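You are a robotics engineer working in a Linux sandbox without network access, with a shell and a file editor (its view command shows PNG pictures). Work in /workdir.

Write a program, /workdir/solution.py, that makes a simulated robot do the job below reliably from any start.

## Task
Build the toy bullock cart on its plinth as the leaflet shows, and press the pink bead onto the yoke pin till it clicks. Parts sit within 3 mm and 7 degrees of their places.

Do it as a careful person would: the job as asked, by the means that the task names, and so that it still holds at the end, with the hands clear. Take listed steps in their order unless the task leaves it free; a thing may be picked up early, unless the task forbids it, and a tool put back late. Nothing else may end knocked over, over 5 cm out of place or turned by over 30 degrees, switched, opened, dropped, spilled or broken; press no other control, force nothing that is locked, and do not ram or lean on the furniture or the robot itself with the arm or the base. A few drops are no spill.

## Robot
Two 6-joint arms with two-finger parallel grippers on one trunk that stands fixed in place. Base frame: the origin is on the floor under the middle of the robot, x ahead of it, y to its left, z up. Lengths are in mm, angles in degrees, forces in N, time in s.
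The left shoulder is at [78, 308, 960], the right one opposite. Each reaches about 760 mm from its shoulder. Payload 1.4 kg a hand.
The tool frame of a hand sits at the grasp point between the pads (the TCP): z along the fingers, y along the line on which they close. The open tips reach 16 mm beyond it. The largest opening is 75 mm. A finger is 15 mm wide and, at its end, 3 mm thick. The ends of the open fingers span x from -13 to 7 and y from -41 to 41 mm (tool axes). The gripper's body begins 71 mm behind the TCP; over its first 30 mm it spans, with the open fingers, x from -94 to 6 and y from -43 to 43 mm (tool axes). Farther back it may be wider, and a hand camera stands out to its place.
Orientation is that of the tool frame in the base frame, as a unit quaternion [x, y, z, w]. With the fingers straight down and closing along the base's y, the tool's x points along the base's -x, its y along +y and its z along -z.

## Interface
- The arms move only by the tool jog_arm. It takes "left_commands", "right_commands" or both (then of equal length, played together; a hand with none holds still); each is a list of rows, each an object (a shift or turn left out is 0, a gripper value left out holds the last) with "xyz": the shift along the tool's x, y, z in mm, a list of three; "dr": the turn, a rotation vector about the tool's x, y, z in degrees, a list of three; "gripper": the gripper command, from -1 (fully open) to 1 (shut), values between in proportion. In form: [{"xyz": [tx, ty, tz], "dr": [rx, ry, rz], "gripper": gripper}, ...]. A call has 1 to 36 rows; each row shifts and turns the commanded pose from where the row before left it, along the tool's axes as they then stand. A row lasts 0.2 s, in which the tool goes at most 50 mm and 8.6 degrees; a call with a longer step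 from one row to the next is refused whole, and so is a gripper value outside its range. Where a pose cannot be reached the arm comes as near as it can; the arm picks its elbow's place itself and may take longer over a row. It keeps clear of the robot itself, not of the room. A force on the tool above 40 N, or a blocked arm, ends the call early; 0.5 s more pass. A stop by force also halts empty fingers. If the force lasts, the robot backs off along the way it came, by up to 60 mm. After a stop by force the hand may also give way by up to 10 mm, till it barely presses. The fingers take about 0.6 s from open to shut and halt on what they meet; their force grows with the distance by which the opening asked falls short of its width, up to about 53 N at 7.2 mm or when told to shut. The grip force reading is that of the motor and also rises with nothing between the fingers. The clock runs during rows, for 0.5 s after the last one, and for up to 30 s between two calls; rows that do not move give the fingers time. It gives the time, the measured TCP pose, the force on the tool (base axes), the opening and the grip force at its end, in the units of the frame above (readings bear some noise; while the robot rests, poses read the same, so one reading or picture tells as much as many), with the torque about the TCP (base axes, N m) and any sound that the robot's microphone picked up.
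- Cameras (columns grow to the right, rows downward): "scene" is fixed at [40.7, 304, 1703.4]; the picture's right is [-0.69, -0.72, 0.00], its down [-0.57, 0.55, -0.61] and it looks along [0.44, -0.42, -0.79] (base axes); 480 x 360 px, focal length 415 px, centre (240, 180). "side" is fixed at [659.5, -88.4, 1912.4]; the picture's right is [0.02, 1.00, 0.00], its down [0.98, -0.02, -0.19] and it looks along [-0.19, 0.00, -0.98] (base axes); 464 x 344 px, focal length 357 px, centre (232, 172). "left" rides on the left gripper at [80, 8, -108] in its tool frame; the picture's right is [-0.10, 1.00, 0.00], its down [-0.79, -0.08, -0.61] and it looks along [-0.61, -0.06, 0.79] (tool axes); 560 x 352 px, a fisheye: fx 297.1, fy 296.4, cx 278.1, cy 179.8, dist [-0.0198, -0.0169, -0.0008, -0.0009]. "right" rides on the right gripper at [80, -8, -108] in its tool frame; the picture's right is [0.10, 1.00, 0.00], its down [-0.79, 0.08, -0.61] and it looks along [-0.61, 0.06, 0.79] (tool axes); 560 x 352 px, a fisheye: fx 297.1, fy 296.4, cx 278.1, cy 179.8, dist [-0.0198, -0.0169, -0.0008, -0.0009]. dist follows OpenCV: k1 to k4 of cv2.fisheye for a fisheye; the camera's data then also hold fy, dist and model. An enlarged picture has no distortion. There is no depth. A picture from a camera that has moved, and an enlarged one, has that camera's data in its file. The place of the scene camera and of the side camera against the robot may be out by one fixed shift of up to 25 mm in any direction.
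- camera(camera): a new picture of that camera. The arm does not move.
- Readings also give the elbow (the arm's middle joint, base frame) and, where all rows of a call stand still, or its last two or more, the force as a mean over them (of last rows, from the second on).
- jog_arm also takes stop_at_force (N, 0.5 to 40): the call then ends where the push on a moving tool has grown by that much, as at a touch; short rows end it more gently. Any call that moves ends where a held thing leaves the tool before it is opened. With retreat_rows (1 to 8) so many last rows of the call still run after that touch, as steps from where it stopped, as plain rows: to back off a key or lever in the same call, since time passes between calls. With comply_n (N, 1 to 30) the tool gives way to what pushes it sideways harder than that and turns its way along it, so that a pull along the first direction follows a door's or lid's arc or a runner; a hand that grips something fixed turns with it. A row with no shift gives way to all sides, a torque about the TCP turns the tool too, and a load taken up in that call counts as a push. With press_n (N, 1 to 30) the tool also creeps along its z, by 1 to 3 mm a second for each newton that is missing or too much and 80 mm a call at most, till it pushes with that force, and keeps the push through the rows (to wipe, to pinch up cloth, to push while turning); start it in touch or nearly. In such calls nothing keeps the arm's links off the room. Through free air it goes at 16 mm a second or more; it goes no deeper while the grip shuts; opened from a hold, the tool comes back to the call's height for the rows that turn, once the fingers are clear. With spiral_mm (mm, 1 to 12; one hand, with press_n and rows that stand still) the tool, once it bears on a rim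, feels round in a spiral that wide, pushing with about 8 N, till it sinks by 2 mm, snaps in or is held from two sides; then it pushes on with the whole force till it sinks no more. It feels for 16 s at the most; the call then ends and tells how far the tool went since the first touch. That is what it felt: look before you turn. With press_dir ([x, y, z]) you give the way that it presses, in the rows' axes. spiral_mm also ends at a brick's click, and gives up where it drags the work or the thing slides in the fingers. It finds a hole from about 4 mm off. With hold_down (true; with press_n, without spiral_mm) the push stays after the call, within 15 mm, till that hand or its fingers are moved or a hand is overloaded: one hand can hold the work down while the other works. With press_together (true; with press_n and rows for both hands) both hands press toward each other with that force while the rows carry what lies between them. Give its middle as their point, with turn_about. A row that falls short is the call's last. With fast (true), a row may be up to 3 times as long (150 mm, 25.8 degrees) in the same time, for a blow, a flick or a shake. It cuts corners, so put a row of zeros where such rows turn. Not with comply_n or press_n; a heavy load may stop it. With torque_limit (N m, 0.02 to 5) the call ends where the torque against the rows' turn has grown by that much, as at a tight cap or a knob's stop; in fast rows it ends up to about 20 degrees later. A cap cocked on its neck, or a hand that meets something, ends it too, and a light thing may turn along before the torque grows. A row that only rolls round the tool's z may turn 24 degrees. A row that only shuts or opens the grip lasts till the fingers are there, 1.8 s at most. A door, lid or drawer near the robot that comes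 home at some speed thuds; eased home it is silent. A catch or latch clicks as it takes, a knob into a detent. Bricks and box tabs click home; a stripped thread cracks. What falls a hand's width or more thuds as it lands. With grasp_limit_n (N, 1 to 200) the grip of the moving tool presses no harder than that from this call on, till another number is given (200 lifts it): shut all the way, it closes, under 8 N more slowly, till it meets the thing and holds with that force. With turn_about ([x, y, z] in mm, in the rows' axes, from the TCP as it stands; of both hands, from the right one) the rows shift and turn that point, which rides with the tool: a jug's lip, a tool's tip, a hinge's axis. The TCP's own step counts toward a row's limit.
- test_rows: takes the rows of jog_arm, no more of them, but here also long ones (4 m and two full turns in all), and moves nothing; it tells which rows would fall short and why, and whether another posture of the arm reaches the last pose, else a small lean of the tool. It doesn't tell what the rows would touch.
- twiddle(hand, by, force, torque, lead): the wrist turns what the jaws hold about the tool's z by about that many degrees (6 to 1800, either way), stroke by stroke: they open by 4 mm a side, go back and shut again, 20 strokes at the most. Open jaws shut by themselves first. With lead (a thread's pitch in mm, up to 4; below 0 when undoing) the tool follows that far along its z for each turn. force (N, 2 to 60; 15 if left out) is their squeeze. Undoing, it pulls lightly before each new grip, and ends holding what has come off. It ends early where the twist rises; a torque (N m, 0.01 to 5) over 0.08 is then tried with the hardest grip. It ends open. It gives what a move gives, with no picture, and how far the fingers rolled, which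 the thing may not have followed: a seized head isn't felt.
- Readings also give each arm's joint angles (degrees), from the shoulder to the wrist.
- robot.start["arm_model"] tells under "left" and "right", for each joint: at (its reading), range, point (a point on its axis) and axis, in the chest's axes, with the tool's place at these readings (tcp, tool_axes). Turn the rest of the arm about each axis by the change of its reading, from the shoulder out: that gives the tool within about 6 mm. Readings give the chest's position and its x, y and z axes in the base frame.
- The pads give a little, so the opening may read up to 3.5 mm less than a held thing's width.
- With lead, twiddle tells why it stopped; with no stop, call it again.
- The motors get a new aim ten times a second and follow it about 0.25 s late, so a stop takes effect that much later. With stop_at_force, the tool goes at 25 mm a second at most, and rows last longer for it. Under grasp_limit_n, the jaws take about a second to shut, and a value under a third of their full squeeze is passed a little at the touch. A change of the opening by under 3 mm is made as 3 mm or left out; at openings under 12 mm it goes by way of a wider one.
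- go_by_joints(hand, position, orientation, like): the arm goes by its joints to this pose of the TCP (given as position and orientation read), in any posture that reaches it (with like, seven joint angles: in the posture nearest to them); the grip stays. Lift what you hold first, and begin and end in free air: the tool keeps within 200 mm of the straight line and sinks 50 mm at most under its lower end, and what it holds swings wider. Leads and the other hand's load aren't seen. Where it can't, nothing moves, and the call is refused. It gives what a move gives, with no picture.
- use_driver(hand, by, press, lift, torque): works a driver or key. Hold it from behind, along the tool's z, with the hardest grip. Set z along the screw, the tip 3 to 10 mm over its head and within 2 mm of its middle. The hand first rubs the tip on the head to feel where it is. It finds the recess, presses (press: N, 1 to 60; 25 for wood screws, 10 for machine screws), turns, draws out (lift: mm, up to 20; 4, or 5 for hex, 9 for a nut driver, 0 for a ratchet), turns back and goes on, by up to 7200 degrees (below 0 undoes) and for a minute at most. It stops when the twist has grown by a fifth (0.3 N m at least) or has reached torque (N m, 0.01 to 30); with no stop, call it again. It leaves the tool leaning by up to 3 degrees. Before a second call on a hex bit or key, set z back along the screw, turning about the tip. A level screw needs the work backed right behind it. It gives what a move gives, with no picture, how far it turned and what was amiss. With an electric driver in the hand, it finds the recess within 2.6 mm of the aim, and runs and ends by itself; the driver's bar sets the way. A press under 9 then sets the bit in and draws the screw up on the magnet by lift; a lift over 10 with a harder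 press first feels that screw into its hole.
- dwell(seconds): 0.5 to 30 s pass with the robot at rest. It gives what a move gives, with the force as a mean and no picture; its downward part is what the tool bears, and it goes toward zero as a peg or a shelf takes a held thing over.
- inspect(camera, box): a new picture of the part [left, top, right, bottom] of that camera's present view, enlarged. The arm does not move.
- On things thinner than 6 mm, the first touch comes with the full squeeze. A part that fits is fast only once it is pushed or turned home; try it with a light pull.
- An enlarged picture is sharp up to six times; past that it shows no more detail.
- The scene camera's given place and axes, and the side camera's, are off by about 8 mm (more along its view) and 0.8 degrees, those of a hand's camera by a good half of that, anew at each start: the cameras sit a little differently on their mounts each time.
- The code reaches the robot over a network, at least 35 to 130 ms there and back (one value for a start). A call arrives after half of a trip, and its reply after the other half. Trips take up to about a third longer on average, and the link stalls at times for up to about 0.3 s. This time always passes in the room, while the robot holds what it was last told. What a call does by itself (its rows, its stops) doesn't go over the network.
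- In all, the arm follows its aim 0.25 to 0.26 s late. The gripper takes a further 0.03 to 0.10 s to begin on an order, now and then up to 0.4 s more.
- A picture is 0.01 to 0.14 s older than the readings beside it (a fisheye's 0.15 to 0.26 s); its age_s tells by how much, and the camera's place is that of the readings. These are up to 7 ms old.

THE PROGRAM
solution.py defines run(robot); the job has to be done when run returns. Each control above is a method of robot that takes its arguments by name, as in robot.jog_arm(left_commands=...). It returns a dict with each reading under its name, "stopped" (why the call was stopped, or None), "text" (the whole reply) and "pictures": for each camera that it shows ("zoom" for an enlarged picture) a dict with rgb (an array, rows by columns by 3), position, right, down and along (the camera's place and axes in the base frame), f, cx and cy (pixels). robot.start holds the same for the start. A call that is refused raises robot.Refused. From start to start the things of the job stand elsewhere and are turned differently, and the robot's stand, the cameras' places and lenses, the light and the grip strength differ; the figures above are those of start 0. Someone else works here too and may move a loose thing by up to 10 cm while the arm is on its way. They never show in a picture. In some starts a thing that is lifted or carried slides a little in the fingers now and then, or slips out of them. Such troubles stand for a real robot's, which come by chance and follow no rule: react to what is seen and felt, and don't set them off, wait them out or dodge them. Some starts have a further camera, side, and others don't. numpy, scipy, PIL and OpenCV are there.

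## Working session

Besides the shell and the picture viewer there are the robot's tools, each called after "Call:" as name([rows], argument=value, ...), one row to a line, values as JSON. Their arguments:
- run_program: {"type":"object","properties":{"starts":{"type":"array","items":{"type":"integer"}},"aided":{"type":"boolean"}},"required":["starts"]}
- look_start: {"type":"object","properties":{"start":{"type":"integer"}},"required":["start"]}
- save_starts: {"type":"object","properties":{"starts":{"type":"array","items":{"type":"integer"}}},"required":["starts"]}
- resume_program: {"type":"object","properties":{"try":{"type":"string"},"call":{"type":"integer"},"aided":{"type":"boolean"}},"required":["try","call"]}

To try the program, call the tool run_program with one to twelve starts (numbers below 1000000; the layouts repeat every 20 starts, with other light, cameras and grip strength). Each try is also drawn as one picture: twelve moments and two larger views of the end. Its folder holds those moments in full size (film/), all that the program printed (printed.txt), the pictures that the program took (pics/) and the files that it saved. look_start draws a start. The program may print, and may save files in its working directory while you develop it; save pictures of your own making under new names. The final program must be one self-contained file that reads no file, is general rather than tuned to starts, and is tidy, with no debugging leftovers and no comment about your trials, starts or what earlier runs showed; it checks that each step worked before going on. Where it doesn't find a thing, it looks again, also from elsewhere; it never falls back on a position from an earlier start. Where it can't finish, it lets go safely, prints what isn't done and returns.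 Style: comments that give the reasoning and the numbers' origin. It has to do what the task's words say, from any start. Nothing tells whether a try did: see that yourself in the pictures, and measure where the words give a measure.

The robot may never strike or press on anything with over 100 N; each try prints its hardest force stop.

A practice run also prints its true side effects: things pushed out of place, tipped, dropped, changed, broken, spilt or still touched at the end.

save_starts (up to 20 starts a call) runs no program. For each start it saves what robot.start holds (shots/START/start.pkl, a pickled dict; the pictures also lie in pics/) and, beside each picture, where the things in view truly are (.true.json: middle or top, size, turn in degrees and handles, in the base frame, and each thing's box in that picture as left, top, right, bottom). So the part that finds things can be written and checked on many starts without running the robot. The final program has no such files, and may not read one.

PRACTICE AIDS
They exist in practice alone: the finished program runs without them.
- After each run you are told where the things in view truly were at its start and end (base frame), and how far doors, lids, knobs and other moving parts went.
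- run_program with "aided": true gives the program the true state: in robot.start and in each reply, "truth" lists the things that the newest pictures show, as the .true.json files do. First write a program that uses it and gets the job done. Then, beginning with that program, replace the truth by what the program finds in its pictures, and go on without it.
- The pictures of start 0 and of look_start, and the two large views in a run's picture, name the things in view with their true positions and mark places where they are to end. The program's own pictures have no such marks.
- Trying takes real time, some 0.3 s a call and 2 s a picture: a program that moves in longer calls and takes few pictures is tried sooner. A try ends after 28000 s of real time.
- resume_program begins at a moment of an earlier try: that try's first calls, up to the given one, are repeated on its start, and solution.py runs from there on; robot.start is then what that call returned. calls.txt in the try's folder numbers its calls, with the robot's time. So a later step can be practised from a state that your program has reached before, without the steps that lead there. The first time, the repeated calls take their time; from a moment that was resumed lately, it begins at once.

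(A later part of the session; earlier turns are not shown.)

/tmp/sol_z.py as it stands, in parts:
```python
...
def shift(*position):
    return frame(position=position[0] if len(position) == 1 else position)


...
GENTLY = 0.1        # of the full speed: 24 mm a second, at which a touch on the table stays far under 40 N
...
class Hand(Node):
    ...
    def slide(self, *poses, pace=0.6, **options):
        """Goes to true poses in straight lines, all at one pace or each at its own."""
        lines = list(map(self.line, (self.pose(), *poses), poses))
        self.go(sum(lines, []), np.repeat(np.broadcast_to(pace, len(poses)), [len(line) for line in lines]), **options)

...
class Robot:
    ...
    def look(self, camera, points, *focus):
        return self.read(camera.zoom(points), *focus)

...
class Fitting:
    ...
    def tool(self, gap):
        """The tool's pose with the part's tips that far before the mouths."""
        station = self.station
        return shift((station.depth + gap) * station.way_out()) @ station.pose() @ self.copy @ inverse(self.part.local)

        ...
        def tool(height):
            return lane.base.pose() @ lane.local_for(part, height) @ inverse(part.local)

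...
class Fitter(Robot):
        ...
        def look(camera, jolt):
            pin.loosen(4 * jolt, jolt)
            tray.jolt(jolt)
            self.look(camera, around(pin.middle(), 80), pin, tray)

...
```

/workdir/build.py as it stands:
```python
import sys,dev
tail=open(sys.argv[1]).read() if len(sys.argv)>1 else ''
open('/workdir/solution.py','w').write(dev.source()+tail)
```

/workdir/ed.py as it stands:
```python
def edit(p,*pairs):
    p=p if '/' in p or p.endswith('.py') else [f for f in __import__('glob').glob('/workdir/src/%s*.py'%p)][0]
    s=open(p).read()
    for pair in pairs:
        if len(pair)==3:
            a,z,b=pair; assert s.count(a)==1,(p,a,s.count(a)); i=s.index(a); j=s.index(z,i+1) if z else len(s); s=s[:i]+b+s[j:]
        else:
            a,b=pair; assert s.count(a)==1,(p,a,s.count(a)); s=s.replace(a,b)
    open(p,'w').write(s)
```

View /workdir/v/t.png

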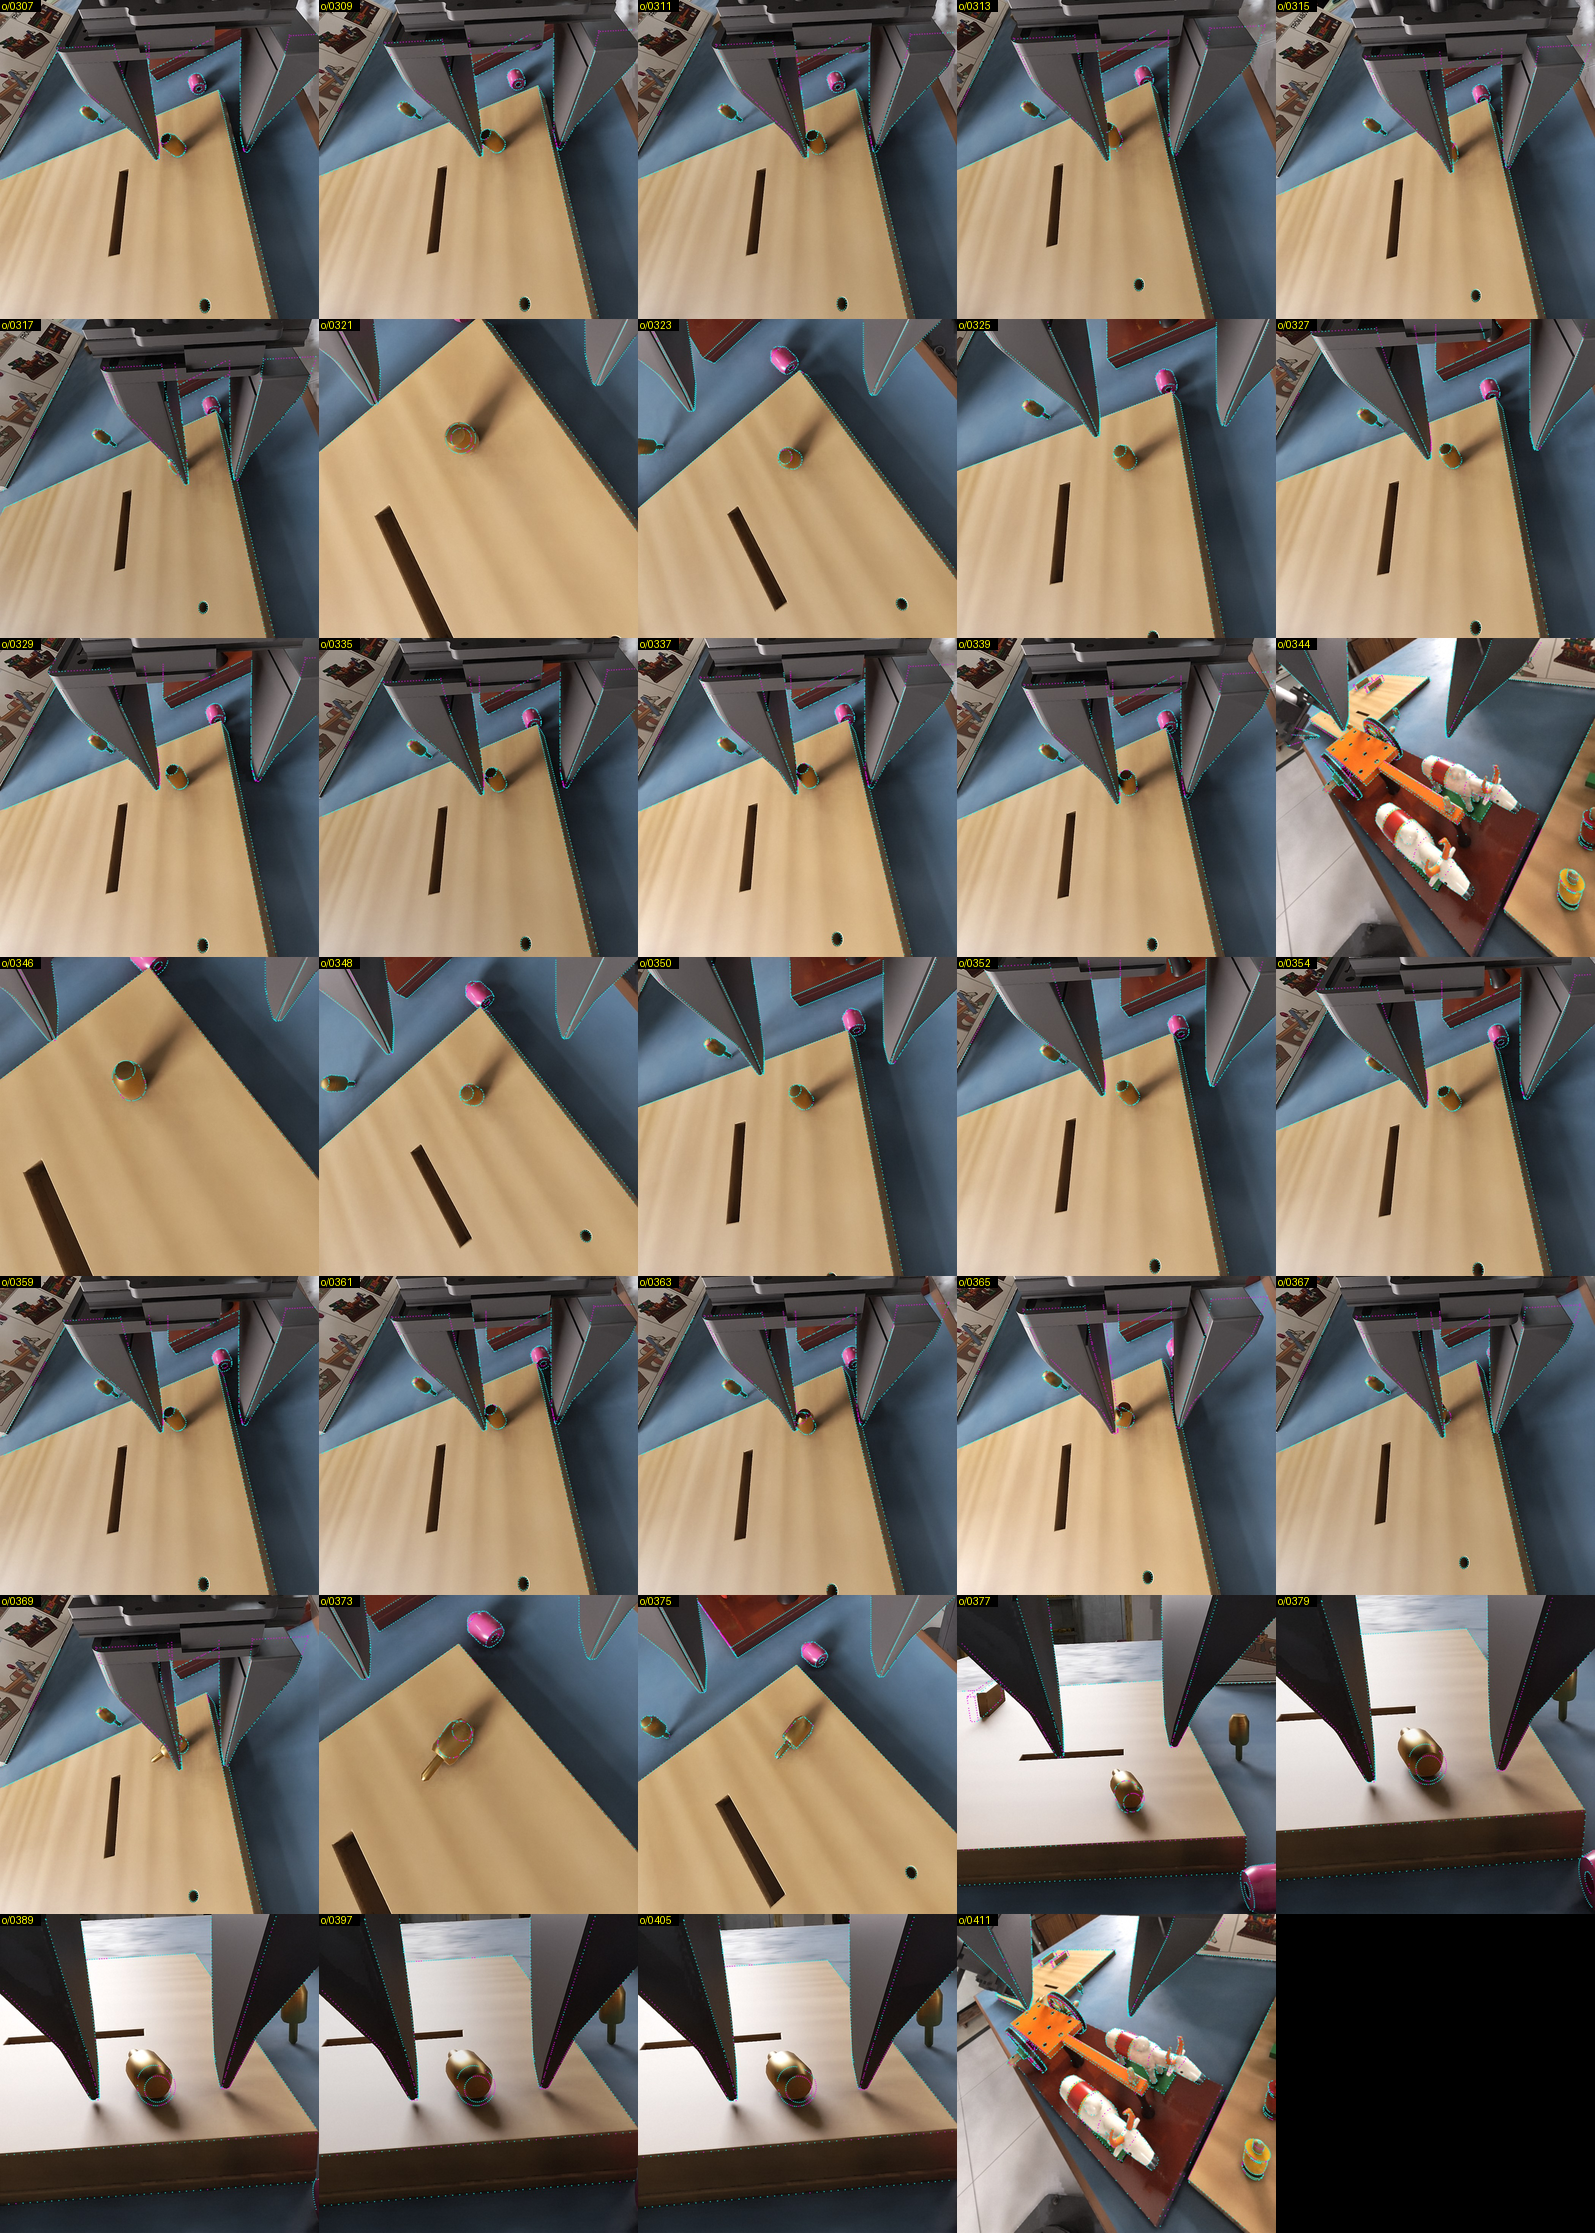

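```bash
cd /workdir && cat > /tmp/e42.py <<'EOF'
import sys; sys.path.insert(0,'/workdir')
from ed import edit
edit('i', ("shift(3, 0, -16), width", "shift(1.5, 0, -16), width"),
("""            look(hand.camera, 0.5)  # DEV
            for squeeze in 3, 8, 13, 18, 23: """, """            for squeeze in 3, 8, 13, 18, 18: """),
("""                look(hand.camera, 2)  # DEV
""", ""),
("hand.slide(tool(-3), pace=GENTLY, free=False)", "hand.slide(tool(-1), pace=GENTLY, free=False)"))
EOF
python /tmp/e42.py; ls runs/035_start63 | head -20; head -c 1500 runs/035_start63/calls.txt; ls runs/035_start63/pics | head -8; ls runs/035_start63/pics | wc -l; cat runs/035_start63/pics/*_zoom.json 2>/dev/null | head -c 800; cat final.py; du -sh runs; df -h . | tail -1
```

```text
calls.txt
ck
film
film.png
log.txt
o
pics
printed.txt
replies.pkl
solution.py
1 4.4 s jog_arm
2 8.0 s jog_arm
3 8.1 s inspect
4 8.2 s inspect
5 8.2 s inspect
6 8.3 s inspect
7 26.4 s jog_arm
8 26.5 s inspect
9 29.8 s jog_arm
10 29.9 s inspect
11 33.2 s jog_arm
12 33.2 s inspect
13 37.2 s jog_arm
14 37.3 s inspect
15 43.6 s jog_arm
16 43.6 s inspect
17 48.5 s jog_arm
18 48.5 s inspect
19 54.6 s jog_arm
20 54.7 s inspect
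21 59.6 s jog_arm
22 59.6 s inspect
23 93.6 s jog_arm
24 93.7 s inspect
25 96.8 s jog_arm
26 96.9 s inspect
27 98.6 s jog_arm
28 100.0 s jog_arm
29 101.6 s jog_arm
30 103.4 s jog_arm
31 104.8 s jog_arm
32 105.9 s jog_arm
33 107.3 s jog_arm
34 109.5 s jog_arm
35 109.5 s inspect
36 111.3 s jog_arm
37 112.7 s jog_arm
38 113.8 s jog_arm
39 113.9 s inspect
40 115.5 s jog_arm
41 116.9 s jog_arm
42 118.2 s jog_arm
43 120.2 s jog_arm
44 125.7 s jog_arm
45 130.3 s jog_arm
46 130.3 s inspect
47 132.9 s jog_arm
48 134.3 s jog_arm
49 136.3 s jog_arm
50 136.3 s inspect
51 143.7 s jog_arm
52 149.0 s jog_arm
53 149.1 s inspect
54 151.7 s jog_arm
55 151.8 s inspect
56 153.4 s jog_arm
57 154.8 s jog_arm
58 155.9 s jog_arm
59 156.0 s inspect
60 157.6 s jog_arm
61 159.4 s jog_arm
62 164.8 s jog_arm
63 164.8 s inspect
64 167.5 s jog_arm
65 168.9 s jog_arm
66 170.8 s jog_arm
67 170.9 s inspect
68 176.2 s jog_arm
69 176.2 s inspect
70 178.7 s jog_arm
71 178.8 s inspect
72 180.5 s jog_arm
73 181.7 s jog_arm
74 182.9 s jog_arm
75 183.8 s jog_arm
76 185.2 s jog_arm
77 186.3 s jog_arm
78 187.8 s jog_arm
79 189.2 s jog_arm
80 190.8 s jog_arm
81 191.8 s jog_arm
82 000_left.json
000_left.png
000_right.json
000_right.png
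000_scene.json
000_scene.png
000_side.json
000_side.png
580
{"position": [1207.9, 134.4, 1512.5], "right": [-0.3273, 0.9449, 0.0], "down": [0.6242, 0.2162, -0.7508], "along": [-0.7094, -0.2457, -0.6606], "f": 762.5, "cx": 455.3, "cy": 137.3, "age_s": 0.042}{"position": [1207.9, 134.4, 1512.5], "right": [-0.3273, 0.9449, 0.0], "down": [0.6242, 0.2162, -0.7508], "along": [-0.7094, -0.2457, -0.6606], "f": 673.0, "cx": 219.9, "cy": 80.4, "age_s": 0.022}{"position": [1207.9, 134.4, 1512.5], "right": [-0.3273, 0.9449, 0.0], "down": [0.6242, 0.2162, -0.7508], "along": [-0.7094, -0.2457, -0.6606], "f": 709.3, "cx": 56.5, "cy": 42.4, "age_s": 0.025}{"position": [1207.9, 134.4, 1512.5], "right": [-0.3273, 0.9449, 0.0], "down": [0.6242, 0.2162, -0.7508], "along": [-0.7094, -0.2457, -0.6606], "f": 401.9, "cx": 240.0, "cy": 180.0, "age_s": 0.038}{"position": [5"""writes the tidy, self-contained program: the sources without the development lines"""
import ast,sys,dev
HEAD=open('/workdir/head.txt').read()
def tidy():
    text=dev.source(); lines=text.split('\n'); drop=set()
    for node in ast.walk(ast.parse(text)):
        name=None
        if isinstance(node,ast.Expr) and isinstance(node.value,ast.Call): name=ast.unparse(node.value.func)
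        if isinstance(node,ast.FunctionDef): name=node.name
        if isinstance(node,ast.Assign): name=ast.unparse(node.targets[0])
        if name in ('log','checkpoint','DEBUG','DEBUG.append'): drop|=set(range(node.lineno-1,node.end_lineno))
    text='\n'.join(l for k,l in enumerate(lines) if k not in drop and not l.endswith('# DEV'))
    while '\n\n\n\n' in text: text=text.replace('\n\n\n\n','\n\n\n')
    text=HEAD+text.rstrip()+'\n'; compile(text,'solution.py','exec')
    for word in ('log(','DEBUG','checkpoint','DEV','traceback','open('): assert word not in text.replace('np.log(','').replace('np.log2(',''),word
    return text
if __name__=='__main__': open(sys.argv[1] if len(sys.argv)>1 else '/workdir/solution.py','w').write(tidy())
12G	runs
/dev/vda        252G   14G   68G  18% /
```

```bash
cd /workdir && echo '{"all":{"patience":7,"skip":1}}' > plan.json && python build.py x4.py && cp -r src src_042 && python final.py /tmp/tidy.py && wc -l /tmp/tidy.py
```

```text
3012 /tmp/tidy.py
```

Call:
run_program(starts=[65,67])

```text
start 65: the program ran to its end; ended at 1962 s after 1042 calls; force stops 0; side effects: none; picture: runs/042_start65/film.png
truly, at the start (base frame, mm): cart plinth middle [569.0, -23.0, 777.0], turned -173.0 degrees; brass linchpin middle [529.0, 416.0, 755.0], turned -170.0 degrees; cart side rail middle [566.0, -242.0, 768.0], turned -77.0 degrees; cart wheel middle [555.0, 195.0, 785.0], turned -89.0 degrees; cart wheel middle [553.0, 320.0, 785.0], turned -89.0 degrees; brass linchpin middle [446.0, 373.0, 755.0], turned 97.0 degrees; cart side rail middle [610.0, -232.0, 768.0], turned -77.0 degrees; red cart stake middle [466.0, -273.0, 777.0], turned 103.0 degrees; wooden bullock middle [639.0, -353.0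, 798.0], turned 37.0 degrees; yellow cart stake middle [455.0, -224.0, 777.0], turned 103.0 degrees; red cart stake middle [477.0, -322.0, 777.0], turned 103.0 degrees; red cart stake middle [504.0, -213.0, 777.0], turned 103.0 degrees; cart bed middle [669.0, 258.0, 782.0], turned -89.0 degrees; yellow cart stake middle [526.0, -311.0, 777.0], turned 103.0 degrees; red cart stake middle [515.0, -262.0, 777.0], turned 103.0 degrees; toy milk churn middle [604.0, -495.0, 768.0], turned -3.0 degrees
truly, at the end (base frame, mm): cart plinth middle [434.0, -22.0, 777.0], turned -90.0 degrees; brass linchpin middle [493.0, 52.0, 808.0], turned 142.0 degrees; cart side rail middle [410.0, 50.0, 860.0], turned -89.0 degrees; cart wheel middle [474.0, 51.0, 798.0], turned 90.0 degrees; cart wheel middle [392.0, 50.0, 798.0], turned 90.0 degrees; brass linchpin middle [374.0, 49.0, 808.0], turned -44.0 degrees; cart side rail middle [456.0, 51.0, 860.0], turned -89.0 degrees; red cart stake middle [410.0, 94.0, 837.0], turned 54.0 degrees; wooden bullock middle [473.0, -100.0, 792.0], turned -90.0 degrees; yellow cart stake middle [411.0, 50.0, 837.0], turned -150.0 degrees; red cart stake middle [411.0, 6.0, 837.0], turned 125.0 degrees; red cart stake middle [456.0, 7.0, 837.0], turned 89.0 degrees; cart bed middle [433.0, -7.0, 812.0], turned -90.0 degrees; yellow cart stake middle [455.0, 51.0, 837.0], turned -149.0 degrees; red cart stake middle [455.0, 95.0, 837.0], turned -165.0 degrees; toy milk churn middle [433.0, 73.0, 835.0], turned 9.0 degrees
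919 the bead does not stay where it is seen
948 the left arm does not reach
968 the bead does not stay where it is seen
DONE fitted 19 calls 1042 t 1962

start 67: the program ran to its end; ended at 1459 s after 794 calls; force stops 0; side effects: none; picture: runs/042_start67/film.png
truly, at the start (base frame, mm): cart plinth middle [521.0, 12.0, 777.0], turned 95.0 degrees; brass linchpin middle [385.0, 380.0, 760.0], turned 90.0 degrees; cart side rail middle [503.0, -230.0, 768.0], turned -91.0 degrees; cart wheel middle [445.0, 256.0, 785.0], turned -90.0 degrees; cart wheel middle [445.0, 381.0, 785.0], turned -90.0 degrees; brass linchpin middle [505.0, 472.0, 755.0], turned -149.0 degrees; cart side rail middle [548.0, -231.0, 768.0], turned -91.0 degrees; red cart stake middle [398.0, -236.0, 777.0], turned 89.0 degrees; wooden bullock middle [465.0, -367.0, 798.0], turned -89.0 degrees; yellow cart stake middle [399.0, -186.0, 777.0], turned 89.0 degrees; red cart stake middle [396.0, -286.0, 777.0], turned 89.0 degrees; red cart stake middle [449.0, -187.0, 777.0], turned 89.0 degrees; cart bed middle [560.0, 318.0, 782.0], turned -90.0 degrees; yellow cart stake middle [446.0, -287.0, 777.0], turned 89.0 degrees; red cart stake middle [448.0, -237.0, 777.0], turned 89.0 degrees; toy milk churn middle [415.0, -341.0, 775.0], turned 89.0 degrees
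truly, at the end (base frame, mm): cart plinth middle [372.0, -2.0, 777.0], turned 105.0 degrees; brass linchpin middle [333.0, -88.0, 808.0], turned 18.0 degrees; cart side rail middle [369.0, -78.0, 860.0], turned -75.0 degrees; cart wheel middle [351.0, -83.0, 798.0], turned 105.0 degrees; cart wheel middle [430.0, -61.0, 798.0], turned -75.0 degrees; brass linchpin middle [448.0, -56.0, 808.0], turned 165.0 degrees; cart side rail middle [412.0, -66.0, 860.0], turned -75.0 degrees; red cart stake middle [357.0, -36.0, 837.0], turned 104.0 degrees; wooden bullock middle [314.0, 64.0, 792.0], turned 105.0 degrees; yellow cart stake middle [412.0, -66.0, 837.0], turned 60.0 degrees; red cart stake middle [424.0, -108.0, 837.0], turned 47.0 degrees; red cart stake middle [400.0, -24.0, 837.0], turned 165.0 degrees; cart bed middle [375.0, -17.0, 812.0], turned 105.0 degrees; yellow cart stake middle [369.0, -78.0, 837.0], turned 75.0 degrees; red cart stake middle [380.0, -120.0, 837.0], turned 91.0 degrees; toy milk churn middle [396.0, -93.0, 835.0], turned 30.0 degrees
DONE fitted 19 calls 794 t 1459
```

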